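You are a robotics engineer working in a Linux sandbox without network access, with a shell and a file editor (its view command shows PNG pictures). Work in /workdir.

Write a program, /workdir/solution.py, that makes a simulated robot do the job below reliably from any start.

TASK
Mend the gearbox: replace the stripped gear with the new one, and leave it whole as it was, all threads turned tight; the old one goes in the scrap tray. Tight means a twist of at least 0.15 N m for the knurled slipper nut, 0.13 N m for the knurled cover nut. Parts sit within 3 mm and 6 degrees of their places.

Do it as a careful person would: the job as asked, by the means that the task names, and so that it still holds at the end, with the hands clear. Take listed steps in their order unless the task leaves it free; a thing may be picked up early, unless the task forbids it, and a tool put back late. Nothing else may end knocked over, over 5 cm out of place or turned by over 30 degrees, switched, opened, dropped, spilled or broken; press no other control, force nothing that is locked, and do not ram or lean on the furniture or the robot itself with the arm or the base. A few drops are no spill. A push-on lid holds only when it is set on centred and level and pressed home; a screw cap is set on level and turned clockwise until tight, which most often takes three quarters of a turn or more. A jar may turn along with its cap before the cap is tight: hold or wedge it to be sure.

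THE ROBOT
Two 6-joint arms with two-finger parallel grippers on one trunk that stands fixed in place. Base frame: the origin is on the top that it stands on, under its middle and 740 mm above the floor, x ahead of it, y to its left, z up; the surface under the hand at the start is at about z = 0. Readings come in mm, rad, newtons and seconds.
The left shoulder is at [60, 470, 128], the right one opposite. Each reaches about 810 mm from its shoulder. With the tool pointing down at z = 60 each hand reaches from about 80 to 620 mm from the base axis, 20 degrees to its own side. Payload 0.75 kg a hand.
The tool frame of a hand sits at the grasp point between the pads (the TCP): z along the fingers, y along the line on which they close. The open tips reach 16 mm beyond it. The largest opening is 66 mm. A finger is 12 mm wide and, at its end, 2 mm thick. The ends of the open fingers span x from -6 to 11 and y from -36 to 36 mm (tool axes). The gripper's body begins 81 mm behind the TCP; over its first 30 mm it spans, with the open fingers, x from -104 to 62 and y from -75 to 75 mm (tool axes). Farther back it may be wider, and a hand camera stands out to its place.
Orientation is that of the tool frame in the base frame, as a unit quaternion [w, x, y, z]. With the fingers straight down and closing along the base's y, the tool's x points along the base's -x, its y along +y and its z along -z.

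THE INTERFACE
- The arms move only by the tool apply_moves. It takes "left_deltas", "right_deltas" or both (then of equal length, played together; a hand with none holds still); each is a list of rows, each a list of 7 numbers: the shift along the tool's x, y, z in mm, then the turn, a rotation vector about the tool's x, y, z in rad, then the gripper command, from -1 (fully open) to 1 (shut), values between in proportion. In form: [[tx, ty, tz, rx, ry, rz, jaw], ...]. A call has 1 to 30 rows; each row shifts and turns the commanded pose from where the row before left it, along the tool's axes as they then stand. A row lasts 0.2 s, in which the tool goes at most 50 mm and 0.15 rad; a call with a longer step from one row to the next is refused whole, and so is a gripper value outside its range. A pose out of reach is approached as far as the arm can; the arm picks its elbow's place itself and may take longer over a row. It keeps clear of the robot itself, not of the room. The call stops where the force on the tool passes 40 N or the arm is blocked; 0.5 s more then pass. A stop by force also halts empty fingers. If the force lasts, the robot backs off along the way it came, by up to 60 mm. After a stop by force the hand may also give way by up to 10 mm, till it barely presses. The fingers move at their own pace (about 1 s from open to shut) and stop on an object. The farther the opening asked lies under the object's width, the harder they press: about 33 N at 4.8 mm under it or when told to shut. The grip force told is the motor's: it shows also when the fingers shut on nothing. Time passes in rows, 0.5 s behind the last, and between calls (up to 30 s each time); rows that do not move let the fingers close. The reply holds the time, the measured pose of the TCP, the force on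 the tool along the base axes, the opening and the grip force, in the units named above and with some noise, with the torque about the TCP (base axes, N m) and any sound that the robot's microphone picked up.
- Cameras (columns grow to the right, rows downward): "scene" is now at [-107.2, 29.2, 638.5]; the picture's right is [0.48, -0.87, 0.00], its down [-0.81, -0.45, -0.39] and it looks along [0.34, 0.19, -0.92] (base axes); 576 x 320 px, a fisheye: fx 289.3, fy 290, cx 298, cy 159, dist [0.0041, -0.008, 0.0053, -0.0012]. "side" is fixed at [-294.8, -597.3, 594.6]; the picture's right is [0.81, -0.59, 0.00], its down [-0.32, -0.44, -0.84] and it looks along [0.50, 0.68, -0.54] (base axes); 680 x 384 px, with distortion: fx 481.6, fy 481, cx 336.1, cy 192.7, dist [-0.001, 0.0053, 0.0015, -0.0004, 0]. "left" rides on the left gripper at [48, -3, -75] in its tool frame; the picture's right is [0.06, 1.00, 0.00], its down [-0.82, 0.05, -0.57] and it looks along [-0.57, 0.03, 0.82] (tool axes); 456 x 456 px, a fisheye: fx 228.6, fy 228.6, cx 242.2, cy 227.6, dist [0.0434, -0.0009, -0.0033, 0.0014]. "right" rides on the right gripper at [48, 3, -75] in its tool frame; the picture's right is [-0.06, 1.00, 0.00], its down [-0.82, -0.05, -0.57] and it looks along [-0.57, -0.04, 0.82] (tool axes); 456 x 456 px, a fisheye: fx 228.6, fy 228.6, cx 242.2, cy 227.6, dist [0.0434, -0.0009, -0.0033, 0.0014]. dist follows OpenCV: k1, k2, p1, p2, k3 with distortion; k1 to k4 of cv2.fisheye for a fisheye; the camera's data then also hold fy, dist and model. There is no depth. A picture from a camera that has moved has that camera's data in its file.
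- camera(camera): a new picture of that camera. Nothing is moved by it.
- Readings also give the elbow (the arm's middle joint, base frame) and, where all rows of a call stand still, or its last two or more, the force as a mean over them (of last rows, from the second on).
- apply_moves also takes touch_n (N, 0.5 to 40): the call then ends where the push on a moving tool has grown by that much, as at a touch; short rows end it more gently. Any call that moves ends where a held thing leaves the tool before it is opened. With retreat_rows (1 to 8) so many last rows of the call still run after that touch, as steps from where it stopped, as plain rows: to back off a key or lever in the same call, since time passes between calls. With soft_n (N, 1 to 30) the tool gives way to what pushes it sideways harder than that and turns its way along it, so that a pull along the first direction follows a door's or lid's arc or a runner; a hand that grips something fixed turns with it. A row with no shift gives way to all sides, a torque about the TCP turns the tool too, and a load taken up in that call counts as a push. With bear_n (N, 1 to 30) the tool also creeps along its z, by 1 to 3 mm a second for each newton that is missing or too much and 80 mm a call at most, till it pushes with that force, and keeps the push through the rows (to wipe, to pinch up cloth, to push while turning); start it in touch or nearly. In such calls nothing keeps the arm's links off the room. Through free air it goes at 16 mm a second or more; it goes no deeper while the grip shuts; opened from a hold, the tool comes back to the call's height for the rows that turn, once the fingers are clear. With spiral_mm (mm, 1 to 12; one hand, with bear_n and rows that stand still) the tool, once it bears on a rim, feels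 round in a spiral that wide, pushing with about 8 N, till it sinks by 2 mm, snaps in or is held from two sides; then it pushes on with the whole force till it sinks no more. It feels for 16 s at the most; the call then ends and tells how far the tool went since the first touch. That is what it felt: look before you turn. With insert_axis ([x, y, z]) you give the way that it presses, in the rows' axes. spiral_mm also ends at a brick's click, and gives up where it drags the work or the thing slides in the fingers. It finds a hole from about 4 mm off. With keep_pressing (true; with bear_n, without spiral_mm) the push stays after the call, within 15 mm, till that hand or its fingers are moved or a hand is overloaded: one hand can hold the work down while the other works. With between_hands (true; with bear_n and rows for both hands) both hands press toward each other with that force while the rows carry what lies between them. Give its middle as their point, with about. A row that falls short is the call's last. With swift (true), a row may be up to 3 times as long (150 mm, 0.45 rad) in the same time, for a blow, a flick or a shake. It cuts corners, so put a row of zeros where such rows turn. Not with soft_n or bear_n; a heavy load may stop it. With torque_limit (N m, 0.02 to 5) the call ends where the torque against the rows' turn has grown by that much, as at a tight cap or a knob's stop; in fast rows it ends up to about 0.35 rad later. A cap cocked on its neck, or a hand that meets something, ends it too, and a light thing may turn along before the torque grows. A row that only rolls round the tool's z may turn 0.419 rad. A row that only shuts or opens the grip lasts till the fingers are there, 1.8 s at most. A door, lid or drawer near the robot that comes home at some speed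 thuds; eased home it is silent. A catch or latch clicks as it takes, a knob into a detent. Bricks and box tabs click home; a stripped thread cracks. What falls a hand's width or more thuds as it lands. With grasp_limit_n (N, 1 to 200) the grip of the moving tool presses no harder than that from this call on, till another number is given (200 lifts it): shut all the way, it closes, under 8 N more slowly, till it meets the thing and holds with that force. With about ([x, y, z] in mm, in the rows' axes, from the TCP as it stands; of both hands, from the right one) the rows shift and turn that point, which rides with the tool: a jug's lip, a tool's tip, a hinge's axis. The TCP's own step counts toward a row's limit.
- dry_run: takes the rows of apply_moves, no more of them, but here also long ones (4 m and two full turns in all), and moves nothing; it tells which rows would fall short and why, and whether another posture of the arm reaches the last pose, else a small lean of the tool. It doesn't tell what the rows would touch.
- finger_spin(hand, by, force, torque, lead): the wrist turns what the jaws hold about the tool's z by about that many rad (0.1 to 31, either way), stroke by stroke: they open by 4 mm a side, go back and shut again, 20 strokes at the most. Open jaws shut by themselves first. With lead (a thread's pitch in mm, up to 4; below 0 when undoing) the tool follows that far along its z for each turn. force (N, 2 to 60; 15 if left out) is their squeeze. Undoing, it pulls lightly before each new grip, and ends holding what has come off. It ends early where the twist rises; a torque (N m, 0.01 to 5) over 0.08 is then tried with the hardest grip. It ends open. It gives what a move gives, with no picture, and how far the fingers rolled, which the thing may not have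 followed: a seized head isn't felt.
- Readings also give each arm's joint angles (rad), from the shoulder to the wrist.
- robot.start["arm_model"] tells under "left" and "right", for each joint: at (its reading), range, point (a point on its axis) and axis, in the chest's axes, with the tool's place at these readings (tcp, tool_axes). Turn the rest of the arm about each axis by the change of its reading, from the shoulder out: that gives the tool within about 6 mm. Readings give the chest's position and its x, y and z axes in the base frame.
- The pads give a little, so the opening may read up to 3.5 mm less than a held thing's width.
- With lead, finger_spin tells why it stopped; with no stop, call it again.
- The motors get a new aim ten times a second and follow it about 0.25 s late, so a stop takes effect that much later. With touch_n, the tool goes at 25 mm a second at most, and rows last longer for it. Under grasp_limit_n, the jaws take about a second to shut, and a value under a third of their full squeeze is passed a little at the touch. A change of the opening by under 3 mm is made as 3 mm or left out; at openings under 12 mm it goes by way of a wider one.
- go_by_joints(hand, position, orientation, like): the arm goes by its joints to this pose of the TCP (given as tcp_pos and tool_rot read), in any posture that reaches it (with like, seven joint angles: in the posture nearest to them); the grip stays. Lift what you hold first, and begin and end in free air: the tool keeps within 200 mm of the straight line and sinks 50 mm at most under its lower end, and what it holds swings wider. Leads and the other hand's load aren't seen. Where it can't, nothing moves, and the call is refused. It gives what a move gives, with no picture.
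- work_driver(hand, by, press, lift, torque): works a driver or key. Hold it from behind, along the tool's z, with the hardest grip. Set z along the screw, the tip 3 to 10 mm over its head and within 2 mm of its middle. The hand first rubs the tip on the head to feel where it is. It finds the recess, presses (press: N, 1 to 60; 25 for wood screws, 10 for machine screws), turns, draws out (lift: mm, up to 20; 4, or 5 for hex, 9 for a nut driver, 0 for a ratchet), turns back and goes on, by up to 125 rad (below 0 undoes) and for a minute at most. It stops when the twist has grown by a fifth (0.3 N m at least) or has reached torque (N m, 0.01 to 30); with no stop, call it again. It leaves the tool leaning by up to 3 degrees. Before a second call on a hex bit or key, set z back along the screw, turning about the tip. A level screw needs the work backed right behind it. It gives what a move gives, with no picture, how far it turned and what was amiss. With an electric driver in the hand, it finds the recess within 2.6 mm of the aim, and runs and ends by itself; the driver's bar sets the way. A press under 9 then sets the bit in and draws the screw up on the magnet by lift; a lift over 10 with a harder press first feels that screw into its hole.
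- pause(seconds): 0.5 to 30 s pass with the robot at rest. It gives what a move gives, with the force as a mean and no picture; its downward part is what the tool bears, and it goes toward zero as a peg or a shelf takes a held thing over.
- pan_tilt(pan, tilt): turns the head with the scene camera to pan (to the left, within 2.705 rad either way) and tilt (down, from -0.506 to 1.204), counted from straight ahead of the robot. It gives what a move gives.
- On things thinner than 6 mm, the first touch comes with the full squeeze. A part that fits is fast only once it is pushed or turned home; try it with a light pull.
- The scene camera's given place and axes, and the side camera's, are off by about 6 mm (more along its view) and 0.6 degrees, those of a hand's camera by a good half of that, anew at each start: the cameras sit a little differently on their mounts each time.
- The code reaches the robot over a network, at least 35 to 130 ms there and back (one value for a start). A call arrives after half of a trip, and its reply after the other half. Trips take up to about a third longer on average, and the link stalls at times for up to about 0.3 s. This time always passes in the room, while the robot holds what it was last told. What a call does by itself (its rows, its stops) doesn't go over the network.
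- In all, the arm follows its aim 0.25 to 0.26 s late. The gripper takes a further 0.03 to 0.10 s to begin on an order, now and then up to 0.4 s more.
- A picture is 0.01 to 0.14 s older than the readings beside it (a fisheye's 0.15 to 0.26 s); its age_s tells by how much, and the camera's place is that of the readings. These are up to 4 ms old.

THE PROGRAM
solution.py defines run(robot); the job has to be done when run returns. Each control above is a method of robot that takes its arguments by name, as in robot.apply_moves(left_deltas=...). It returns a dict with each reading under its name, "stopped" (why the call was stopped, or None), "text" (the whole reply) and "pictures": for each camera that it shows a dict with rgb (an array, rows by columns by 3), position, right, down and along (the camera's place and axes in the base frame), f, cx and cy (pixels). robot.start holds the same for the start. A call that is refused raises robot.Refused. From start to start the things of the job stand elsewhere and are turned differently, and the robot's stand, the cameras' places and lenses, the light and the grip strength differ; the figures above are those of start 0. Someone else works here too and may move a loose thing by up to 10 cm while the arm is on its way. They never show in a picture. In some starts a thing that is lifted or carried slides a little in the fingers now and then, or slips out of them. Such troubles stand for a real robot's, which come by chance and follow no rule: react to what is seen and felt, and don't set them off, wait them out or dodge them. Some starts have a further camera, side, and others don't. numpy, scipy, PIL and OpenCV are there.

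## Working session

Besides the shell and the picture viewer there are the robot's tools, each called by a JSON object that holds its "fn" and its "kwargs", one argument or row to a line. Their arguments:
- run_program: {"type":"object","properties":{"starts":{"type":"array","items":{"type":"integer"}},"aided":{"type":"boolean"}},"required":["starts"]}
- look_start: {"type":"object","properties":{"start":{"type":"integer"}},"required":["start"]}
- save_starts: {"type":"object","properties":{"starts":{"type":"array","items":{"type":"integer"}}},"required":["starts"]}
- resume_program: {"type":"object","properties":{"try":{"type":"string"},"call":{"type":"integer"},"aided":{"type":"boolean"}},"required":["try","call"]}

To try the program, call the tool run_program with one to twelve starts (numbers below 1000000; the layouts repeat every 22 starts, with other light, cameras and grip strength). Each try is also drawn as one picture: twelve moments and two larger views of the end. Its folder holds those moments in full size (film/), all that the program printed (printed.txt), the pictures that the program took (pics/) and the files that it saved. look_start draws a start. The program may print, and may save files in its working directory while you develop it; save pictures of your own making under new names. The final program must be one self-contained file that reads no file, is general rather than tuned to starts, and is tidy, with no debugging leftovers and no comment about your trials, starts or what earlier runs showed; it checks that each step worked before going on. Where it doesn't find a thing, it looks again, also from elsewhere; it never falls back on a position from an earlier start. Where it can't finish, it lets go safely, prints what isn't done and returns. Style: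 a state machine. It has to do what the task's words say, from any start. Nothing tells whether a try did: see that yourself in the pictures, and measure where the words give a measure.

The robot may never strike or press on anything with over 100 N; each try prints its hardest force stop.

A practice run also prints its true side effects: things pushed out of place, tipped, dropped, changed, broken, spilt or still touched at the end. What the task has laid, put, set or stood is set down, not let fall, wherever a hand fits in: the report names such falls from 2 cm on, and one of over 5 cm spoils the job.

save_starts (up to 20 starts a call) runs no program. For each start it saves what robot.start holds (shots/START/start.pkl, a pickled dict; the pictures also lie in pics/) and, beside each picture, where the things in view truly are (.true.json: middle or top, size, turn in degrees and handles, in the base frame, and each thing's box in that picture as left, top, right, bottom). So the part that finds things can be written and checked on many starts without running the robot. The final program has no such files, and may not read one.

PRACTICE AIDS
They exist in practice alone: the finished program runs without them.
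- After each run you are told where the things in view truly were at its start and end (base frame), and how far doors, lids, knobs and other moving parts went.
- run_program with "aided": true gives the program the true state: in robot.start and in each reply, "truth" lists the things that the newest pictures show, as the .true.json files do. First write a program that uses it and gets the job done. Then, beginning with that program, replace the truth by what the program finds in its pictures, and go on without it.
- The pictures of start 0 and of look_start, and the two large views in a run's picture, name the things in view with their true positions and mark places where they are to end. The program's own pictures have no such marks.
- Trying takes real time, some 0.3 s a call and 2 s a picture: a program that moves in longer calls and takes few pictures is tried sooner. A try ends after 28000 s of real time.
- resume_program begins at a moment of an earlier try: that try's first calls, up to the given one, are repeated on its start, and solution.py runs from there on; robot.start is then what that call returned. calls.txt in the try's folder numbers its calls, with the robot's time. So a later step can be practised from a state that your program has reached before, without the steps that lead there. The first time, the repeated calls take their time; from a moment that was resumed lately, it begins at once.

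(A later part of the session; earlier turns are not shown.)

{"fn": "run_program", "kwargs": {
  "starts": [45,47,26,27,32,33,34,36,59,41,43,40],
  "aided": true
}}

```text
start 45: the program ran to its end; ended at 1282 s after 664 calls; force stops 0; side effects: none; picture: runs/036_start45/film.png
truly, at the start (base frame, mm): gearbox case middle [201.0, 67.0, 65.0], turned -101.0 degrees; new gear middle [121.0, 309.0, 12.0], turned -76.0 degrees; clutch cover middle [197.0, 45.0, 102.0], turned -101.0 degrees; knurled cover nut middle [190.0, 9.0, 105.0], turned -101.0 degrees; scrap tray top [180.0, -191.0, 4.0], turned -65.0 degrees; leaflet middle [396.0, 21.0, 133.0], turned -95.0 degrees; scrap tray middle [180.0, -191.0, 14.0], turned -65.0 degrees; ribbed board middle [133.0, 262.0, 7.0], turned -76.0 degrees; sensor plug middle [285.0, 535.0, 6.0], turned 90.0 degrees; sensor lead middle [388.0, 556.0, 3.0]; sensor plug middle [285.0, 577.0, 6.0], turned 90.0 degrees
truly, at the end (base frame, mm): gearbox case middle [200.0, 67.0, 65.0], turned -101.0 degrees; new gear middle [200.0, 64.0, 80.0], turned -108.0 degrees; clutch cover middle [196.0, 45.0, 102.0], turned -100.0 degrees; knurled cover nut middle [189.0, 9.0, 105.0], turned -175.0 degrees; stripped gear middle [178.0, -195.0, 10.0], turned 21.0 degrees; scrap tray top [180.0, -191.0, 4.0], turned -65.0 degrees; sensor plug middle [285.0, 535.0, 6.0], turned 90.0 degrees; sensor plug middle [285.0, 577.0, 6.0], turned 90.0 degrees; sensor lead middle [388.0, 556.0, 3.0]; ribbed board middle [133.0, 262.0, 7.0], turned -76.0 degrees; scrap tray middle [180.0, -191.0, 14.0], turned -65.0 degrees; blue phase plug middle [282.0, 621.0, 6.0], turned 90.0 degrees; blue phase plug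 middle [282.0, 663.0, 6.0], turned 90.0 degrees; blue phase lead middle [388.0, 642.0, 3.0]; leaflet middle [396.0, 21.0, 133.0], turned -95.0 degrees
The gear is replaced, both nuts are tight and the old gear lies in the scrap tray.
END 664 calls 1282 s, cpu 26 ['sli 0.26', 'cov 0.27']

start 47: the program ran to its end; ended at 1873 s after 1060 calls; force stops 2, the hardest at 40 N; side effects: none; picture: runs/036_start47/film.png
truly, at the start (base frame, mm): gearbox case middle [182.0, 32.0, 65.0], turned -101.0 degrees; new gear middle [115.0, 300.0, 12.0], turned -89.0 degrees; clutch cover middle [178.0, 10.0, 102.0], turned -101.0 degrees; knurled cover nut middle [171.0, -26.0, 105.0], turned -101.0 degrees; scrap tray top [135.0, -229.0, 4.0], turned -112.0 degrees; leaflet middle [361.0, -29.0, 133.0], turned -89.0 degrees; scrap tray middle [135.0, -229.0, 14.0], turned -112.0 degrees; ribbed board middle [116.0, 252.0, 7.0], turned -89.0 degrees
truly, at the end (base frame, mm): gearbox case middle [182.0, 31.0, 65.0], turned -100.0 degrees; new gear middle [181.0, 28.0, 80.0], turned -101.0 degrees; friction disc middle [181.0, 27.0, 88.0], turned -105.0 degrees; pressure plate middle [181.0, 27.0, 95.0], turned -114.0 degrees; slipper spring middle [181.0, 27.0, 107.0], turned -107.0 degrees; spring collar middle [181.0, 28.0, 117.0], turned -104.0 degrees; clutch cover middle [239.0, -321.0, 36.0], turned -61.0 degrees; knurled slipper nut middle [181.0, 28.0, 126.0], turned 179.0 degrees; knurled cover nut middle [180.0, -124.0, 7.0], turned -113.0 degrees; stripped gear middle [133.0, -232.0, 10.0], turned 13.0 degrees; scrap tray top [135.0, -229.0, 4.0], turned -112.0 degrees; sensor plug middle [235.0, 485.0, 6.0], turned 90.0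 degrees; sensor lead middle [338.0, 506.0, 3.0]; sensor plug middle [235.0, 527.0, 6.0], turned 90.0 degrees; blue phase plug middle [232.0, 571.0, 6.0], turned 90.0 degrees; blue phase lead middle [338.0, 592.0, 3.0]
set down (collar): stopped in row 6 (right hand): the force on the tool passed its limit at 40 N (the readings are from after the stop); the commanded pose is now the measured one
set down (collar): stopped in row 5 (right hand): the force on the tool passed its limit at 40 N (the readings are from after the stop); the commanded pose is now the measured one
take off (spring): something is in the way of the right hand
pick up (collar): something is in the way of the right hand
pick up (slipper nut): it is not where it was
put on (cover): it sits 4 mm too high
put on (cover): it sits 4 mm too high
put on (cover): it sits 6 mm too high
put on (cover): it sits 5 mm too high
put on (cover): it sticks on the shaft
Not done: the cover nut is not tight.
Not done: the cover is not in place.
END 1060 calls 1873 s, cpu 39 ['sli 0.26']

start 26: the program ran to its end; ended at 905 s after 452 calls; force stops 0; side effects: none; picture: runs/036_start26/film.png
truly, at the start (base frame, mm): gearbox case middle [183.0, -38.0, 65.0], turned -114.0 degrees; new gear middle [176.0, 324.0, 12.0], turned -95.0 degrees; clutch cover middle [174.0, -58.0, 102.0], turned -114.0 degrees; knurled cover nut middle [159.0, -92.0, 105.0], turned -114.0 degrees; scrap tray top [193.0, -251.0, 4.0], turned -79.0 degrees; sensor lead middle [388.0, 556.0, 3.0]; sensor plug middle [284.0, 535.0, 6.0], turned 90.0 degrees; sensor plug middle [284.0, 577.0, 6.0], turned 90.0 degrees; blue phase lead middle [388.0, 643.0, 3.0]; blue phase plug middle [282.0, 621.0, 6.0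], turned 90.0 degrees; scrap tray middle [193.0, -251.0, 14.0], turned -79.0 degrees; blue phase plug middle [282.0, 663.0, 6.0], turned 90.0 degrees; ribbed board middle [172.0, 276.0, 7.0], turned -95.0 degrees; leaflet middle [422.0, 79.0, 133.0], turned -87.0 degrees
truly, at the end (base frame, mm): gearbox case middle [183.0, -38.0, 65.0], turned -114.0 degrees; new gear middle [176.0, 324.0, 12.0], turned -95.0 degrees; friction disc middle [182.0, -40.0, 88.0], turned -114.0 degrees; pressure plate middle [251.0, -196.0, 16.0], turned 75.0 degrees; slipper spring middle [294.0, -28.0, 7.0], turned 19.0 degrees; spring collar middle [293.0, -112.0, 4.0], turned -153.0 degrees; clutch cover middle [301.0, -213.0, 36.0], turned -69.0 degrees; knurled slipper nut middle [293.0, -70.0, 6.0], turned 50.0 degrees; knurled cover nut middle [249.0, -127.0, 7.0], turned -179.0 degrees; stripped gear middle [182.0, -41.0, 80.0], turned -114.0 degrees; scrap tray top [192.0, -251.0, 4.0], turned -78.0 degrees; sensor plug middle [284.0, 535.0, 6.0], turned 90.0 degrees; scrap tray middle [192.0, -251.0, 14.0], turned -78.0 degrees; ribbed board middle [172.0, 276.0, 7.0], turned -95.0 degrees; sensor plug middle [284.0, 577.0, 6.0], turned 90.0 degrees; sensor lead middle [388.0, 556.0, 3.0]
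set down (pressure plate): stopped in row 12 (right hand): the held thing left the tool; the commanded pose is now the measured one
find (pressure plate): it is nowhere to be seen
find (pressure plate): it is nowhere to be seen
find (pressure plate): it is nowhere to be seen
find (pressure plate): it is nowhere to be seen
find (pressure plate): it is nowhere to be seen
Not done: the stripped gear is not in the scrap tray.
Not done: the cover nut is not tight.
Not done: the cover is not in place.
Not done: the slipper nut is not tight.
Not done: the collar is not in place.
Not done: the spring is not in place.
Not done: the pressure plate is not in place.
Not done: the new gear is not in place.
END 452 calls 905 s, cpu 51 []

start 27: the program ran to its end; ended at 1326 s after 666 calls; force stops 0; side effects: none; picture: runs/036_start27/film.png
truly, at the start (base frame, mm): gearbox case middle [390.0, -72.0, 65.0], turned 114.0 degrees; new gear middle [403.0, -373.0, 12.0], turned 94.0 degrees; clutch cover middle [381.0, -52.0, 102.0], turned 114.0 degrees; knurled cover nut middle [366.0, -18.0, 105.0], turned 114.0 degrees; scrap tray top [362.0, 215.0, 4.0], turned 77.0 degrees; leaflet middle [173.0, -110.0, 133.0], turned 88.0 degrees; ribbed board middle [400.0, -325.0, 7.0], turned 94.0 degrees; scrap tray middle [362.0, 215.0, 14.0], turned 77.0 degrees; sensor plug middle [265.0, -585.0, 6.0], turned -90.0 degrees
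truly, at the end (base frame, mm): gearbox case middle [388.0, -72.0, 65.0], turned 116.0 degrees; new gear middle [387.0, -70.0, 80.0], turned -167.0 degrees; friction disc middle [386.0, -70.0, 88.0], turned 69.0 degrees; pressure plate middle [386.0, -70.0, 95.0], turned 128.0 degrees; slipper spring middle [387.0, -69.0, 107.0], turned 110.0 degrees; spring collar middle [387.0, -69.0, 117.0], turned 107.0 degrees; clutch cover middle [378.0, -53.0, 102.0], turned 116.0 degrees; knurled slipper nut middle [387.0, -69.0, 126.0], turned 23.0 degrees; knurled cover nut middle [318.0, -168.0, 7.0], turned 168.0 degrees; stripped gear middle [358.0, 216.0, 10.0], turned 140.0 degrees; scrap tray top [362.0, 215.0, 4.0], turned 77.0 degrees; ribbed board middle [399.0, -326.0, 7.0], turned 93.0 degrees; scrap tray middle [362.0, 215.0, 14.0], turned 77.0 degrees; sensor plug middle [265.0, -585.0, 6.0], turned -90.0 degrees; leaflet middle [173.0, -110.0, 133.0], turned 88.0 degrees; sensor plug middle [265.0, -627.0, 6.0], turned -90.0 degrees
set down (cover nut): it is not where it was
pick up (cover): it is not where it was
pick up (cover nut): it is not where it was
pick up (cover nut): it is not where it was
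pick up (cover nut): it is not where it was
pick up (cover nut): it is not where it was
pick up (cover nut): it is not where it was
Not done: the cover nut is not tight.
END 666 calls 1326 s, cpu 56 ['sli 0.29']

start 32: the program ran to its end; ended at 1636 s after 816 calls; force stops 1, the hardest at 50 N; side effects: none; picture: runs/036_start32/film.png
truly, at the start (base frame, mm): gearbox case middle [192.0, -12.0, 65.0], turned -61.0 degrees; new gear middle [171.0, 240.0, 12.0], turned -85.0 degrees; clutch cover middle [203.0, -31.0, 102.0], turned -61.0 degrees; knurled cover nut middle [221.0, -64.0, 105.0], turned -61.0 degrees; scrap tray top [216.0, -298.0, 4.0], turned -111.0 degrees; leaflet middle [431.0, -66.0, 133.0], turned -94.0 degrees; ribbed board middle [175.0, 192.0, 7.0], turned -85.0 degrees; scrap tray middle [216.0, -298.0, 14.0], turned -111.0 degrees
truly, at the end (base frame, mm): gearbox case middle [192.0, -13.0, 65.0], turned -61.0 degrees; new gear middle [193.0, -15.0, 80.0], turned -82.0 degrees; pressure plate middle [193.0, -16.0, 95.0], turned -63.0 degrees; spring collar middle [193.0, -15.0, 117.0], turned -8.0 degrees; clutch cover middle [201.0, -33.0, 102.0], turned -60.0 degrees; knurled cover nut middle [220.0, -64.0, 105.0], turned -152.0 degrees; stripped gear middle [210.0, -299.0, 10.0], turned 19.0 degrees; scrap tray top [213.0, -296.0, 4.0], turned -111.0 degrees; sensor plug middle [285.0, 435.0, 6.0], turned 90.0 degrees; sensor plug middle [285.0, 477.0, 6.0], turned 90.0 degrees; sensor lead middle [388.0, 456.0, 3.0]; scrap tray middle [213.0, -296.0, 14.0], turned -111.0 degrees; blue phase plug middle [282.0, 521.0, 6.0], turned 90.0 degrees; blue phase plug middle [282.0, 563.0, 6.0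], turned 90.0 degrees; blue phase lead middle [388.0, 542.0, 3.0]; ribbed board middle [175.0, 192.0, 7.0], turned -85.0 degrees
set down (slipper nut): it is not where it was
put on (spring): it sits askew in the fingers
put on (collar): it sits askew in the fingers
set down (collar): stopped in row 1 (right hand): the force on the tool passed its limit at 50 N (the readings are from after the stop); the commanded pose is now the measured one
pick up (collar): it is not where it was
pick up (cover nut): it is not where it was
pick up (cover nut): it is not where it was
The gear is replaced, both nuts are tight and the old gear lies in the scrap tray.
END 816 calls 1636 s, cpu 39 ['sli 0.25', 'cov 0.29']

start 33: the program ran to its end; ended at 890 s after 417 calls; force stops 1, the hardest at 40 N; side effects: scrap tray was pushed out of place; picture: runs/036_start33/film.png
truly, at the start (base frame, mm): gearbox case middle [383.0, -10.0, 65.0], turned 72.0 degrees; new gear middle [395.0, -380.0, 12.0], turned 86.0 degrees; clutch cover middle [390.0, 11.0, 102.0], turned 72.0 degrees; knurled cover nut middle [402.0, 46.0, 105.0], turned 72.0 degrees; scrap tray top [420.0, 199.0, 4.0], turned 74.0 degrees; leaflet middle [174.0, -138.0, 133.0], turned 89.0 degrees; scrap tray middle [420.0, 199.0, 14.0], turned 74.0 degrees; ribbed board middle [398.0, -332.0, 7.0], turned 86.0 degrees
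truly, at the end (base frame, mm): gearbox case middle [415.0, 74.0, 65.0], turned 51.0 degrees; new gear middle [395.0, -380.0, 12.0], turned 86.0 degrees; friction disc middle [417.0, 76.0, 88.0], turned 47.0 degrees; pressure plate middle [417.0, 76.0, 96.0], turned 46.0 degrees; slipper spring middle [417.0, 76.0, 108.0], turned 48.0 degrees; spring collar middle [417.0, 76.0, 118.0], turned 39.0 degrees; clutch cover middle [259.0, 169.0, 36.0], turned 73.0 degrees; knurled slipper nut middle [417.0, 76.0, 132.0], turned 19.0 degrees; knurled cover nut middle [309.0, 110.0, 7.0], turned -68.0 degrees; stripped gear middle [417.0, 76.0, 80.0], turned 46.0 degrees; scrap tray top [428.0, 249.0, 4.0], turned 85.0 degrees; ribbed board middle [398.0, -332.0, 7.0], turned 86.0 degrees; scrap tray middle [428.0, 249.0, 14.0], turned 85.0 degrees; sensor plug middle [265.0, -585.0, 6.0], turned -90.0 degrees; leaflet middle [174.0, -138.0, 133.0], turned 89.0 degrees; sensor plug middle [265.0, -627.0, 6.0], turned -90.0 degrees
set down (slipper nut): stopped in row 13 (left hand): the force on the tool passed its limit at 40 N (the readings are from after the stop); the commanded pose is now the measured one
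find (slipper nut): it is nowhere to be seen
set down (slipper nut): stopped in row 8 (left hand): the held thing left the tool; the commanded pose is now the measured one
find (slipper nut): it is nowhere to be seen
find (slipper nut): it is nowhere to be seen
find (slipper nut): it is nowhere to be seen
find (slipper nut): it is nowhere to be seen
Not done: the stripped gear is not in the scrap tray.
Not done: the cover nut is not tight.
Not done: the cover is not in place.
Not done: the slipper nut is not tight.
Not done: the new gear is not in place.
END 417 calls 890 s, cpu 47 []

start 34: the program ran to its end; ended at 560 s after 209 calls; force stops 0; side effects: none; picture: runs/036_start34/film.png
truly, at the start (base frame, mm): gearbox case middle [194.0, -41.0, 65.0], turned -98.0 degrees; new gear middle [122.0, 297.0, 12.0], turned -90.0 degrees; clutch cover middle [190.0, -63.0, 102.0], turned -98.0 degrees; knurled cover nut middle [185.0, -100.0, 105.0], turned -98.0 degrees; scrap tray top [157.0, -236.0, 4.0], turned -83.0 degrees; sensor lead middle [338.0, 506.0, 3.0]; blue phase lead middle [338.0, 592.0, 3.0]; sensor plug middle [235.0, 485.0, 6.0], turned 90.0 degrees; sensor plug middle [235.0, 527.0, 6.0], turned 90.0 degrees; blue phase plug middle [232.0, 571.0, 6.0], turned 90.0 degrees; blue phase plug middle [232.0, 613.0, 6.0], turned 90.0 degrees; scrap tray middle [157.0, -236.0, 14.0], turned -83.0 degrees; motor test rig middle [320.0, 820.0, 27.0], turned -90.0 degrees; wiring chart middle [549.0, 820.0, 133.0], turned -90.0 degrees; leaflet middle [380.0, -19.0, 133.0], turned -91.0 degrees; ribbed board middle [122.0, 249.0, 7.0], turned -90.0 degrees
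truly, at the end (base frame, mm): gearbox case middle [194.0, -41.0, 65.0], turned -98.0 degrees; new gear middle [122.0, 297.0, 12.0], turned -90.0 degrees; friction disc middle [193.0, -44.0, 88.0], turned -98.0 degrees; pressure plate middle [193.0, -44.0, 95.0], turned -98.0 degrees; slipper spring middle [193.0, -44.0, 107.0], turned -98.0 degrees; spring collar middle [193.0, -44.0, 117.0], turned -98.0 degrees; clutch cover middle [311.0, -382.0, 27.0], turned -84.0 degrees; knurled slipper nut middle [193.0, -44.0, 126.0], turned -98.0 degrees; knurled cover nut middle [249.0, -294.0, 7.0], turned -47.0 degrees; stripped gear middle [193.0, -44.0, 80.0], turned -98.0 degrees; scrap tray top [157.0, -236.0, 4.0], turned -83.0 degrees; sensor plug middle [235.0, 485.0, 6.0], turned 90.0 degrees; sensor lead middle [338.0, 506.0, 3.0]; sensor plug middle [235.0, 527.0, 6.0], turned 90.0 degrees; scrap tray middle [157.0, -236.0, 14.0], turned -83.0 degrees; blue phase plug middle [232.0, 571.0, 6.0], turned 90.0 degrees
set down (cover): the fingers are 40 mm apart on it
recover (cover): stopped in row 5 (right hand): the held thing left the tool; the commanded pose is now the measured one
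find (cover): the left hand cannot look at [ 182. -308.   32.]
find (cover): the left hand cannot look at [ 182. -308.   32.]
find (cover): the left hand cannot look at [ 182. -308.   32.]
find (cover): the left hand cannot look at [ 182. -308.   32.]
find (cover): the left hand cannot look at [ 182. -308.   32.]
Not done: the stripped gear is not in the scrap tray.
Not done: the cover nut is not tight.
Not done: the cover is not in place.
Not done: the new gear is not in place.
END 209 calls 560 s, cpu 132 []

start 36: the program ran to its end; ended at 1448 s after 682 calls; force stops 0; side effects: none; picture: runs/036_start36/film.png
truly, at the start (base frame, mm): gearbox case middle [183.0, 59.0, 65.0], turned -55.0 degrees; new gear middle [144.0, 320.0, 12.0], turned -82.0 degrees; clutch cover middle [195.0, 40.0, 102.0], turned -55.0 degrees; knurled cover nut middle [216.0, 10.0, 105.0], turned -55.0 degrees; scrap tray top [201.0, -241.0, 4.0], turned -85.0 degrees; leaflet middle [417.0, 81.0, 133.0], turned -83.0 degrees; scrap tray middle [201.0, -241.0, 14.0], turned -85.0 degrees; ribbed board middle [151.0, 273.0, 7.0], turned -82.0 degrees; sensor plug middle [284.0, 535.0, 6.0], turned 90.0 degrees
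truly, at the end (base frame, mm): gearbox case middle [183.0, 59.0, 65.0], turned -55.0 degrees; new gear middle [185.0, 56.0, 80.0], turned -78.0 degrees; clutch cover middle [195.0, 39.0, 102.0], turned -54.0 degrees; knurled cover nut middle [216.0, 10.0, 105.0], turned -131.0 degrees; stripped gear middle [201.0, -243.0, 10.0], turned 30.0 degrees; scrap tray top [201.0, -241.0, 4.0], turned -85.0 degrees; sensor plug middle [284.0, 535.0, 6.0], turned 90.0 degrees; scrap tray middle [201.0, -241.0, 14.0], turned -85.0 degrees; ribbed board middle [151.0, 273.0, 7.0], turned -82.0 degrees; sensor plug middle [284.0, 577.0, 6.0], turned 90.0 degrees; sensor lead middle [388.0, 556.0, 3.0]; blue phase plug middle [282.0, 621.0, 6.0], turned 90.0 degrees; leaflet middle [417.0, 81.0, 133.0], turned -83.0 degrees; blue phase plug middle [282.0, 663.0, 6.0], turned 90.0 degrees; blue phase lead middle [388.0, 643.0, 3.0]
pick up (slipper nut): it is not where it was
The gear is replaced, both nuts are tight and the old gear lies in the scrap tray.
END 682 calls 1448 s, cpu 120 ['sli 0.26', 'cov 0.27']

start 59: the program ran to its end; ended at 1608 s after 842 calls; force stops 0; side effects: none; picture: runs/036_start59/film.png
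truly, at the start (base frame, mm): gearbox case middle [175.0, 32.0, 65.0], turned -100.0 degrees; new gear middle [123.0, 292.0, 12.0], turned -89.0 degrees; clutch cover middle [171.0, 11.0, 102.0], turned -100.0 degrees; knurled cover nut middle [165.0, -26.0, 105.0], turned -100.0 degrees; scrap tray top [181.0, -259.0, 4.0], turned -87.0 degrees; leaflet middle [375.0, -37.0, 133.0], turned -84.0 degrees; scrap tray middle [181.0, -259.0, 14.0], turned -87.0 degrees; ribbed board middle [124.0, 244.0, 7.0], turned -89.0 degrees
truly, at the end (base frame, mm): gearbox case middle [175.0, 32.0, 65.0], turned -100.0 degrees; new gear middle [174.0, 29.0, 80.0], turned -105.0 degrees; clutch cover middle [170.0, 11.0, 102.0], turned -100.0 degrees; knurled cover nut middle [164.0, -26.0, 105.0], turned -89.0 degrees; stripped gear middle [178.0, -258.0, 10.0], turned 1.0 degrees; scrap tray top [177.0, -256.0, 4.0], turned -87.0 degrees; sensor plug middle [235.0, 485.0, 6.0], turned 90.0 degrees; sensor lead middle [338.0, 506.0, 3.0]; sensor plug middle [235.0, 527.0, 6.0], turned 90.0 degrees; scrap tray middle [177.0, -256.0, 14.0], turned -87.0 degrees; blue phase plug middle [232.0, 571.0, 6.0], turned 90.0 degrees; blue phase lead middle [338.0, 592.0, 3.0]; ribbed board middle [123.0, 245.0, 7.0], turned -89.0 degrees; blue phase plug middle [232.0, 613.0, 6.0], turned 90.0 degrees; leaflet middle [375.0, -37.0, 133.0], turned -84.0 degrees
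put on (cover): it sits askew in the fingers
The gear is replaced, both nuts are tight and the old gear lies in the scrap tray.
END 842 calls 1608 s, cpu 29 ['sli 0.25', 'cov 0.23']

start 41: the program ran to its end; ended at 1848 s after 1028 calls; force stops 0; side effects: none; picture: runs/036_start41/film.png
truly, at the start (base frame, mm): gearbox case middle [191.0, 9.0, 65.0], turned -123.0 degrees; new gear middle [181.0, 304.0, 12.0], turned -88.0 degrees; clutch cover middle [179.0, -10.0, 102.0], turned -123.0 degrees; knurled cover nut middle [159.0, -41.0, 105.0], turned -123.0 degrees; scrap tray top [145.0, -249.0, 4.0], turned -106.0 degrees; leaflet middle [429.0, 42.0, 133.0], turned -92.0 degrees; scrap tray middle [145.0, -249.0, 14.0], turned -106.0 degrees; ribbed board middle [183.0, 256.0, 7.0], turned -88.0 degrees
truly, at the end (base frame, mm): gearbox case middle [186.0, 10.0, 65.0], turned -126.0 degrees; new gear middle [184.0, 8.0, 80.0], turned -161.0 degrees; clutch cover middle [173.0, -8.0, 102.0], turned -127.0 degrees; knurled cover nut middle [151.0, -37.0, 105.0], turned 35.0 degrees; stripped gear middle [146.0, -252.0, 10.0], turned 121.0 degrees; scrap tray top [145.0, -249.0, 4.0], turned -106.0 degrees; sensor plug middle [285.0, 535.0, 6.0], turned 90.0 degrees; ribbed board middle [183.0, 256.0, 7.0], turned -88.0 degrees; sensor plug middle [285.0, 577.0, 6.0], turned 90.0 degrees; scrap tray middle [145.0, -249.0, 14.0], turned -106.0 degrees; sensor lead middle [388.0, 556.0, 3.0]; blue phase plug middle [282.0, 621.0, 6.0], turned 90.0 degrees; blue phase plug middle [282.0, 663.0, 6.0], turned 90.0 degrees; blue phase lead middle [388.0, 642.0, 3.0]; leaflet middle [429.0, 42.0, 133.0], turned -92.0 degrees
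put on (new gear): it sits askew in the fingers
put on (cover): it sits 4 mm too high
The gear is replaced, both nuts are tight and the old gear lies in the scrap tray.
END 1028 calls 1848 s, cpu 36 ['sli 0.25', 'cov 0.29']

start 43: the program ran to its end; ended at 1365 s after 734 calls; force stops 0; side effects: none; picture: runs/036_start43/film.png
truly, at the start (base frame, mm): gearbox case middle [206.0, 8.0, 65.0], turned -52.0 degrees; new gear middle [174.0, 315.0, 12.0], turned -87.0 degrees; clutch cover middle [219.0, -9.0, 102.0], turned -52.0 degrees; knurled cover nut middle [242.0, -38.0, 105.0], turned -52.0 degrees; scrap tray top [156.0, -211.0, 4.0], turned -112.0 degrees; leaflet middle [431.0, 18.0, 133.0], turned -88.0 degrees; scrap tray middle [156.0, -211.0, 14.0], turned -112.0 degrees; ribbed board middle [177.0, 267.0, 7.0], turned -87.0 degrees
truly, at the end (base frame, mm): gearbox case middle [206.0, 9.0, 65.0], turned -52.0 degrees; new gear middle [208.0, 6.0, 80.0], turned -85.0 degrees; clutch cover middle [220.0, -9.0, 102.0], turned -50.0 degrees; knurled cover nut middle [243.0, -38.0, 105.0], turned -115.0 degrees; stripped gear middle [150.0, -214.0, 10.0], turned 54.0 degrees; scrap tray top [152.0, -209.0, 4.0], turned -112.0 degrees; sensor plug middle [285.0, 535.0, 6.0], turned 90.0 degrees; ribbed board middle [177.0, 267.0, 7.0], turned -87.0 degrees; sensor plug middle [285.0, 577.0, 6.0], turned 90.0 degrees; sensor lead middle [388.0, 556.0, 3.0]; scrap tray middle [152.0, -209.0, 14.0], turned -112.0 degrees; blue phase plug middle [282.0, 621.0, 6.0], turned 90.0 degrees; blue phase plug middle [282.0, 663.0, 6.0], turned 90.0 degrees; blue phase lead middle [388.0, 642.0, 3.0]; leaflet middle [431.0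, 18.0, 133.0], turned -88.0 degrees
The gear is replaced, both nuts are tight and the old gear lies in the scrap tray.
END 734 calls 1365 s, cpu 27 ['sli 0.27', 'cov 0.26']

start 40: the program ran to its end; ended at 1754 s after 975 calls; force stops 0; side effects: none; picture: runs/036_start40/film.png
truly, at the start (base frame, mm): gearbox case middle [168.0, 18.0, 65.0], turned -63.0 degrees; new gear middle [182.0, 316.0, 12.0], turned -87.0 degrees; clutch cover middle [178.0, -1.0, 102.0], turned -63.0 degrees; knurled cover nut middle [195.0, -34.0, 105.0], turned -63.0 degrees; scrap tray top [165.0, -236.0, 4.0], turned -101.0 degrees; leaflet middle [419.0, 81.0, 133.0], turned -92.0 degrees; scrap tray middle [165.0, -236.0, 14.0], turned -101.0 degrees; ribbed board middle [184.0, 268.0, 7.0], turned -87.0 degrees
truly, at the end (base frame, mm): gearbox case middle [167.0, 18.0, 65.0], turned -63.0 degrees; new gear middle [169.0, 15.0, 80.0], turned -37.0 degrees; clutch cover middle [179.0, -2.0, 102.0], turned -65.0 degrees; knurled cover nut middle [194.0, -34.0, 105.0], turned -146.0 degrees; stripped gear middle [165.0, -241.0, 10.0], turned 35.0 degrees; scrap tray top [165.0, -236.0, 4.0], turned -101.0 degrees; sensor plug middle [285.0, 535.0, 6.0], turned 90.0 degrees; ribbed board middle [184.0, 268.0, 7.0], turned -87.0 degrees; sensor plug middle [285.0, 577.0, 6.0], turned 90.0 degrees; sensor lead middle [388.0, 556.0, 3.0]; scrap tray middle [165.0, -236.0, 14.0], turned -101.0 degrees; blue phase plug middle [282.0, 621.0, 6.0], turned 90.0 degrees; leaflet middle [419.0, 81.0, 133.0], turned -92.0 degrees; blue phase lead middle [388.0, 642.0, 3.0]; blue phase plug middle [282.0, 663.0, 6.0], turned 90.0 degrees
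put on (cover): it sits 5 mm too high
The gear is replaced, both nuts are tight and the old gear lies in the scrap tray.
END 975 calls 1754 s, cpu 36 ['sli 0.18', 'cov 0.18']
```

```bash
cd /workdir/runs; cat > /workdir/dev/lg.sh <<'EOF'
#!/bin/bash
# lg.sh run from to
awk -v a=$2 -v b=$3 '$1>=a && $1<=b' /workdir/runs/$1/log.txt | grep -v -E "${4:-NOMATCH}" | tr -s ' ' | cut -c1-${W:-150}
EOF
chmod +x /workdir/dev/lg.sh; for s in 47 26 27 33 34 32 36 59 41 40; do echo "## $s: " $(grep -E "TROUBLE" 036_start$s/log.txt | tr -s ' ' | cut -c1-40 | sed 's/TROUBLE//' | tr '\n' ';'); done; ls 036_start33/film
```

```text
## 47:  276 stopped in row 6 (right han; 285 stopped in row 5 (right han; 303 something is in the way of ; 531 something is in the way of ; 569 it is not where it was; 710 it sits 4 mm too high; 770 it sits 4 mm too high; 834 it sits 6 mm too high; 882 it sits 5 mm too high;1047 it sticks on the shaft;
## 26:  327 stopped in row 12 (right ha; 349 it is nowhere to be seen; 374 it is nowhere to be seen; 399 it is nowhere to be seen; 424 it is nowhere to be seen; 449 it is nowhere to be seen;
## 27:  123 it is not where it was; 583 it is not where it was; 631 it is not where it was; 639 it is not where it was; 647 it is not where it was; 655 it is not where it was; 663 it is not where it was;
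## 33:  254 stopped in row 13 (left han; 276 it is nowhere to be seen; 317 stopped in row 8 (left hand; 339 it is nowhere to be seen; 364 it is nowhere to be seen; 389 it is nowhere to be seen; 414 it is nowhere to be seen;
## 34:  134 the fingers are 40 mm apart; 137 stopped in row 5 (right han; 150 the left hand cannot look a; 164 the left hand cannot look a; 178 the left hand cannot look a; 192 the left hand cannot look a; 206 the left hand cannot look a;
## 32:  232 it is not where it was; 450 it sits askew in the finger; 500 it sits askew in the finger; 533 stopped in row 1 (right han; 549 it is not where it was; 700 it is not where it was; 715 it is not where it was;
## 36:  466 it is not where it was;
## 59:  615 it sits askew in the finger;
## 41:  438 it sits askew in the finger; 747 it sits 4 mm too high;
## 40:  800 it sits 5 mm too high;
00_0s.png
01_34s.png
02_77s.png
03_119s.png
04_170s.png
05_244s.png
06_338s.png
07_467s.png
08_615s.png
09_714s.png
10_815s.png
11_890s.png
```

```bash
cd /workdir/dev; ./lg.sh 036_start33 228 262; echo; ./lg.sh 036_start33 277 320 "tint" | head -50
```

```text
 228 press -7.0 -> 0.1 [1.8, 1.0, -0.1]
 231 box 110/116 [-0.1 -0.2 0.1] z0.0 T[382, -9] y73 t0 
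 233 grasp miss [0.3 0.3 0.3 -0.2 -0.1 -0.0] gap 22.0 17.4
 234 turn 2.20 rise 4.38 twist -0.05 gap 22.0 grip 17.5 [0.8, 0.4, 0.2] 
 235 press -7.0 -> -0.3 [-3.9, 7.8, -6.2]
 238 box 110/116 [0.0 0.0 -0.1] z0.0 T[382, -9] y73 t0 
 241 grasp miss [-0.2 0.0 -1.9 0.1 0.3 -0.0] gap 21.7 18.9
 242 turn 2.20 rise 4.82 twist -0.01 gap 21.7 grip 19.6 [-1.4, 1.5, -0.2] 
 243 press -7.0 -> -0.1 [-3.8, 9.5, -8.2]
 246 box 110/115 [-0.0 0.0 0.1] z0.1 T[382, -9] y73 t0 
 248 grasp miss [-0.0 0.1 1.4 -0.1 -0.1 -0.0] gap 21.7 19.7
 249 turn 2.21 rise 5.26 twist 0.01 gap 21.7 grip 19.2 [6.9, -11.7, 7.0] 
 250 press -7.0 -> -2.3 [5.2, -6.9, -1.7]
 253 held 22/37 23/36 [3.4 -0.1 -0.9] [3.0 -0.1 3.2] tilt 1.3 gap 21.3 foot 130.2 T[382, -6] y113 t0 z[126.0, 137.0]
 253 grip left [-65.6 -15.0 2.2] onward True
 253 == set_down slipper nut t=519
 254 !! 254 apply_moves stopped in row 13 (left hand): the force on the tool passed its limit at 40 N (the readings are from after the stop); the comm
 254 TROUBLE stopped in row 13 (left hand): the force on the tool passed its limit at 40 N (the readings are from after the stop); the commanded pose 
 254 == recover slipper nut t=522
 257 == find slipper nut t=528

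 278 == look_round slipper nut t=574
 281 == find slipper nut t=580
 285 box 72/92 72/92 [1.5 0.2 0.2] z-0.0 T[464, 56] y81 t0 
 285 rise 38/46 39/46 39/46 11/46 None T[464, 59] y62 t0 z[126.0, 137.0]
 288 box 77/96 [-0.1 1.1 -0.3] z-0.1 T[464, 56] y81 t0 
 288 rise 14/22 19/22 19/22 7/22 4.1 T[464, 59] y62 t0 z[126.0, 137.0]
 288 == unscrew slipper nut t=597
 291 box 104/124 [0.4 -0.4 0.6] z-0.2 T[464, 56] y81 t0 
 293 box 96/121 96/121 [-0.1 -0.0 -0.1] z-0.3 T[464, 56] y81 t0 
 295 grasp miss [0.4 0.7 0.6 -0.1 -0.1 0.4] gap 21.3 33.2
 296 turn 2.20 rise 7.88 twist 0.02 gap 21.3 grip 33.3 [9.5, -12.6, 5.1] 
 297 press -7.0 -> -0.0 [11.0, -12.6, -0.4]
 300 box 101/122 [-0.0 0.0 0.0] z-0.3 T[464, 56] y81 t0 
 303 grasp miss [0.3 0.5 -1.8 0.2 -0.0 0.1] gap 21.7 32.8
 304 turn 2.20 rise 7.88 twist -0.00 gap 21.7 grip 33.0 [3.5, -4.9, -0.4] 
 305 press -7.0 -> -0.0 [10.2, -11.2, -1.3]
 308 box 111/121 [-0.0 -0.5 0.0] z-0.2 T[464, 56] y81 t0 
 311 grasp miss [0.0 -0.2 -0.3 -0.2 -0.0 0.1] gap 22.0 18.0
 312 turn 2.20 rise 7.88 twist -0.03 gap 21.9 grip 17.6 [10.4, -13.7, 6.9] 
 313 press -7.0 -> -2.7 [-4.1, 5.8, -9.1]
 316 held 31/36 [2.9 -0.2 -0.7] [2.6 -0.2 3.3] tilt 1.1 gap 21.3 foot 131.2 T[464, 59] y65 t0 z[127.0, 138.0]
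 316 grip left [-63.1 -15.0 2.2] onward True
 316 == set_down slipper nut t=653
 317 !! 317 apply_moves stopped in row 8 (left hand): the held thing left the tool; the commanded pose is now the measured one ['stops so far: 1, the 
 317 TROUBLE stopped in row 8 (left hand): the held thing left the tool; the commanded pose is now the measured one
 317 == recover slipper nut t=656
 320 == find slipper nut t=661
```

View /workdir/runs/036_start33/film.png

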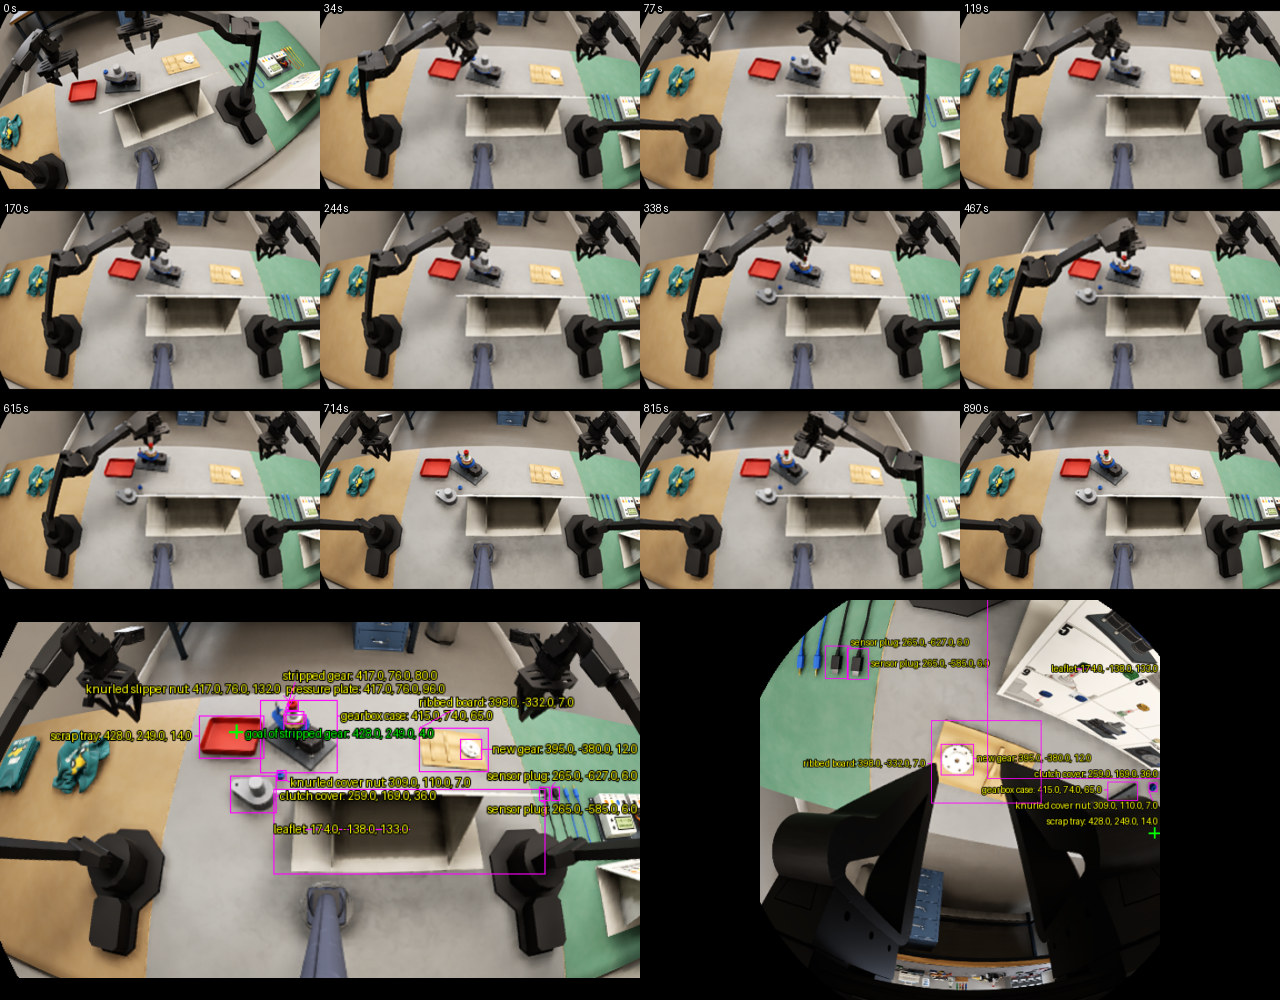

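```bash
cd /workdir/runs; echo "pulls followed by held / not:"; cat 036_*/log.txt | awk '/press -7.0/{v=$5; getline; if ($2=="held") a=a" "v; else if (v<-0.9) b=b" "v} END{print a; print b}'; cd ../dev; ./lg.sh 036_start26 312 332 tint; echo; ./lg.sh 036_start34 112 140 tint; echo;  ./lg.sh 036_start47 255 305 tint
```

```text
pulls followed by held / not:
 -4.8 -3.3 -6.4 -5.2 -5.3 -5.4 -4.0 -2.3 -2.7 -7.9 -4.9 -5.4 -6.5 -7.5 -5.5 -6.0 -6.4 -6.6 -6.0 -3.8 -7.3 -6.7 -5.8 -7.2

 312 press 5.0 -> 4.1 foot 1.3 off [111.1 12.2] [1.5, 0.0, -0.5]
 313 press 5.0 -> 1.0 foot 0.3 off [110.9 12.1] [2.3, 5.6, 5.3]
 316 loose 26/32 [0.8 0.6 0.0] [292.6 -28.0 0.0] T[294, -28] y19 t0 z[0.0, 13.0]
 316 == take_off pressure plate t=591
 319 box 121/140 [-0.1 -0.1 -0.1] z-0.3 T[183, -38] y-114 
 321 box 95/123 95/123 [0.3 -0.3 0.1] z-0.3 T[183, -38] y-114 
 324 grasp miss [0.4 0.6 -0.9 0.1 -0.1 0.3] gap 18.5 28.7
 326 held 46/48 [0.2 0.7 0.0] [-0.9 -0.1 5.1] tilt 0.4 gap 18.5 foot 139.0 T[182, -40] y-114 t0 z[139.0, 150.0]
 326 grip right [75.0 0.0 0.0] onward True
 326 == set_down pressure plate t=610
 327 !! 327 apply_moves stopped in row 12 (right hand): the held thing left the tool; the commanded pose is now the measured one ['heard: thud', 'stop
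 327 TROUBLE stopped in row 12 (right hand): the held thing left the tool; the commanded pose is now the measured one
 327 == recover pressure plate t=614
 330 == find pressure plate t=618

 112 held 36/36 [-0.7 0.2 -0.0] [-3.2 0.2 4.0] tilt 1.5 gap 18.4 foot 146.4 T[185, -101] y-150 t1 z[146.0, 160.0]
 112 grip right [324.3 0.0 5.4] onward True
 112 == set_down cover nut t=250
 115 held 36/36 [0.1 -0.4 -0.0] [-3.1 -0.2 4.0] tilt 1.3 gap 18.4 foot 24.6 T[249, -293] y-48 t1 z[24.0, 37.0]
 117 press 5.0 -> 5.2 foot 1.4 off [64.3 -193.8] [-1.9, -2.0, 0.1]
 118 press 5.0 -> 0.9 foot 0.5 off [64.2 -194.0] [-3.9, -4.3, 12.6]
 121 loose 46/46 [0.1 0.2 0.0] [247.2 -295.1 0.0] T[249, -294] y-47 t0 z[0.0, 13.0]
 121 == take_off cover t=272
 125 box 143/161 [-0.0 1.6 0.3] z0.0 T[194, -41] y-98 t
 127 box 122/135 [-0.3 -0.7 -0.4] z-0.1 T[194, -41] y-98 t
 130 grasp miss [0.1 -0.6 -0.0 0.1 -0.3 -0.1] gap 32.2 32.1
 132 held 55/66 [0.3 -0.0 -0.2] [-1.2 -0.5 51.7] tilt 0.3 gap 32.2 foot 140.2 T[191, -63] y-98 t0 z[140.0, 213.0]
 132 grip right [-90.0 0.0 0.0] onward True
 132 == set_down cover t=295
 134 ! sight_held the fingers are 40 mm apart on it []
 134 TROUBLE the fingers are 40 mm apart on it
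 134 == recover cover t=301
 137 !! 137 apply_moves stopped in row 5 (right hand): the held thing left the tool; the commanded pose is now the measured one ['stopped in row 5 (ri
 137 TROUBLE stopped in row 5 (right hand): the held thing left the tool; the commanded pose is now the measured one
 137 == recover cover t=305
 139 == find cover t=310

 255 press 5.0 -> 0.9 foot 1.2 off [39.6 -153.0] [-2.0, -4.8, 6.7]
 258 loose 39/46 [-0.7 0.4 0.0] [219.8 -126.8 0.0] T[221, -124] y141 t0 z[0.0, 11.0]
 258 == take_off collar t=501
 262 box 106/128 [-0.1 -0.2 0.2] z-0.1 T[182, 32] y-101 t
 264 box 93/121 93/121 [-0.0 0.3 0.1] z-0.3 T[182, 32] y-101 t
 267 grasp miss [0.9 -0.5 -0.5 -0.1 -0.2 -0.0] gap 18.7 32.7
 269 held 26/34 26/34 [-0.3 0.2 0.0] [-0.3 0.0 1.0] tilt 0.2 gap 18.7 foot 142.8 T[182, 28] y-101 t0 z[143.0, 150.0]
 269 grip right [60.0 0.0 0.0] onward True
 269 == set_down collar t=521
 271 held 25/35 26/35 [-0.3 -0.1 0.0] [-0.6 -0.1 1.0] tilt 0.8 gap 18.7 foot 24.3 T[138, -345] y-3 t0 z[25.0, 32.0]
 273 press 5.0 -> 5.0 foot 2.6 off [-46.0 -381.7] [-2.2, -2.5, 1.3]
 274 press 5.0 -> 3.0 foot -0.4 off [-47.1 -382.9] [-1.8, -4.8, 13.7]
 275 press 5.0 -> 1.4 foot -1.8 off [-47.1 -382.9] [-2.9, -8.2, 20.2]
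 276 !! 276 apply_moves stopped in row 6 (right hand): the force on the tool passed its limit at 40 N (the readings are from after the stop); the comm
 276 ! press stopped in row 6 (right hand): the force on the tool passed its limit at 40 N (the readings are from after the stop); the commanded pose 
 276 TROUBLE stopped in row 6 (right hand): the force on the tool passed its limit at 40 N (the readings are from after the stop); the commanded pose 
 276 == recover collar t=536
 279 == set_down collar t=545
 281 held 22/35 22/35 [-0.6 0.3 0.0] [-1.2 0.2 1.0] tilt 0.6 gap 18.7 foot 25.3 T[141, -350] y-4 t5 z[26.0, 36.0]
 283 press 5.0 -> 5.7 foot -0.0 off [-46.6 -376.8] [-0.6, -2.6, -2.9]
 284 press 5.0 -> 2.0 foot -2.0 off [-47.2 -377.3] [-6.2, -9.1, 25.1]
 285 !! 285 apply_moves stopped in row 5 (right hand): the force on the tool passed its limit at 40 N (the readings are from after the stop); the comm
 285 ! press stopped in row 5 (right hand): the force on the tool passed its limit at 40 N (the readings are from after the stop); the commanded pose 
 285 TROUBLE stopped in row 5 (right hand): the force on the tool passed its limit at 40 N (the readings are from after the stop); the commanded pose 
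 285 == recover collar t=556
 288 == set_down collar t=564
 290 held 24/35 23/35 [-0.1 0.1 0.0] [-1.3 0.3 1.0] tilt 0.3 gap 18.7 foot 25.1 T[140, -348] y-3 t3 z[26.0, 35.0]
 292 press 5.0 -> 5.5 foot -0.2 off [-45.7 -378.5] [-1.3, -2.6, -0.2]
 293 press 5.0 -> 1.8 foot -2.0 off [-46.4 -379.1] [-4.4, -3.0, 9.9]
 294 press 5.0 -> -0.0 foot -2.0 off [-46.5 -379.2] [-5.6, -10.0, 25.3]
 297 loose 35/46 35/46 [-0.1 -0.3 0.0] [134.3 -353.7 0.0] T[136, -350] y-3 t0 z[0.0, 7.0]
 297 == take_off spring t=580
 300 box 110/126 [0.1 0.1 -0.2] z-0.2 T[182, 32] y-101 t
 302 box 87/111 87/111 [0.2 -0.2 0.3] z-0.3 T[182, 32] y-101 t
 303 ! grasp something is in the way of the right hand []
 303 TROUBLE something is in the way of the right hand
 303 grip right [60.0 0.0 0.0] onward True
 303 == recover spring t=592
 305 == take_off spring t=596
```

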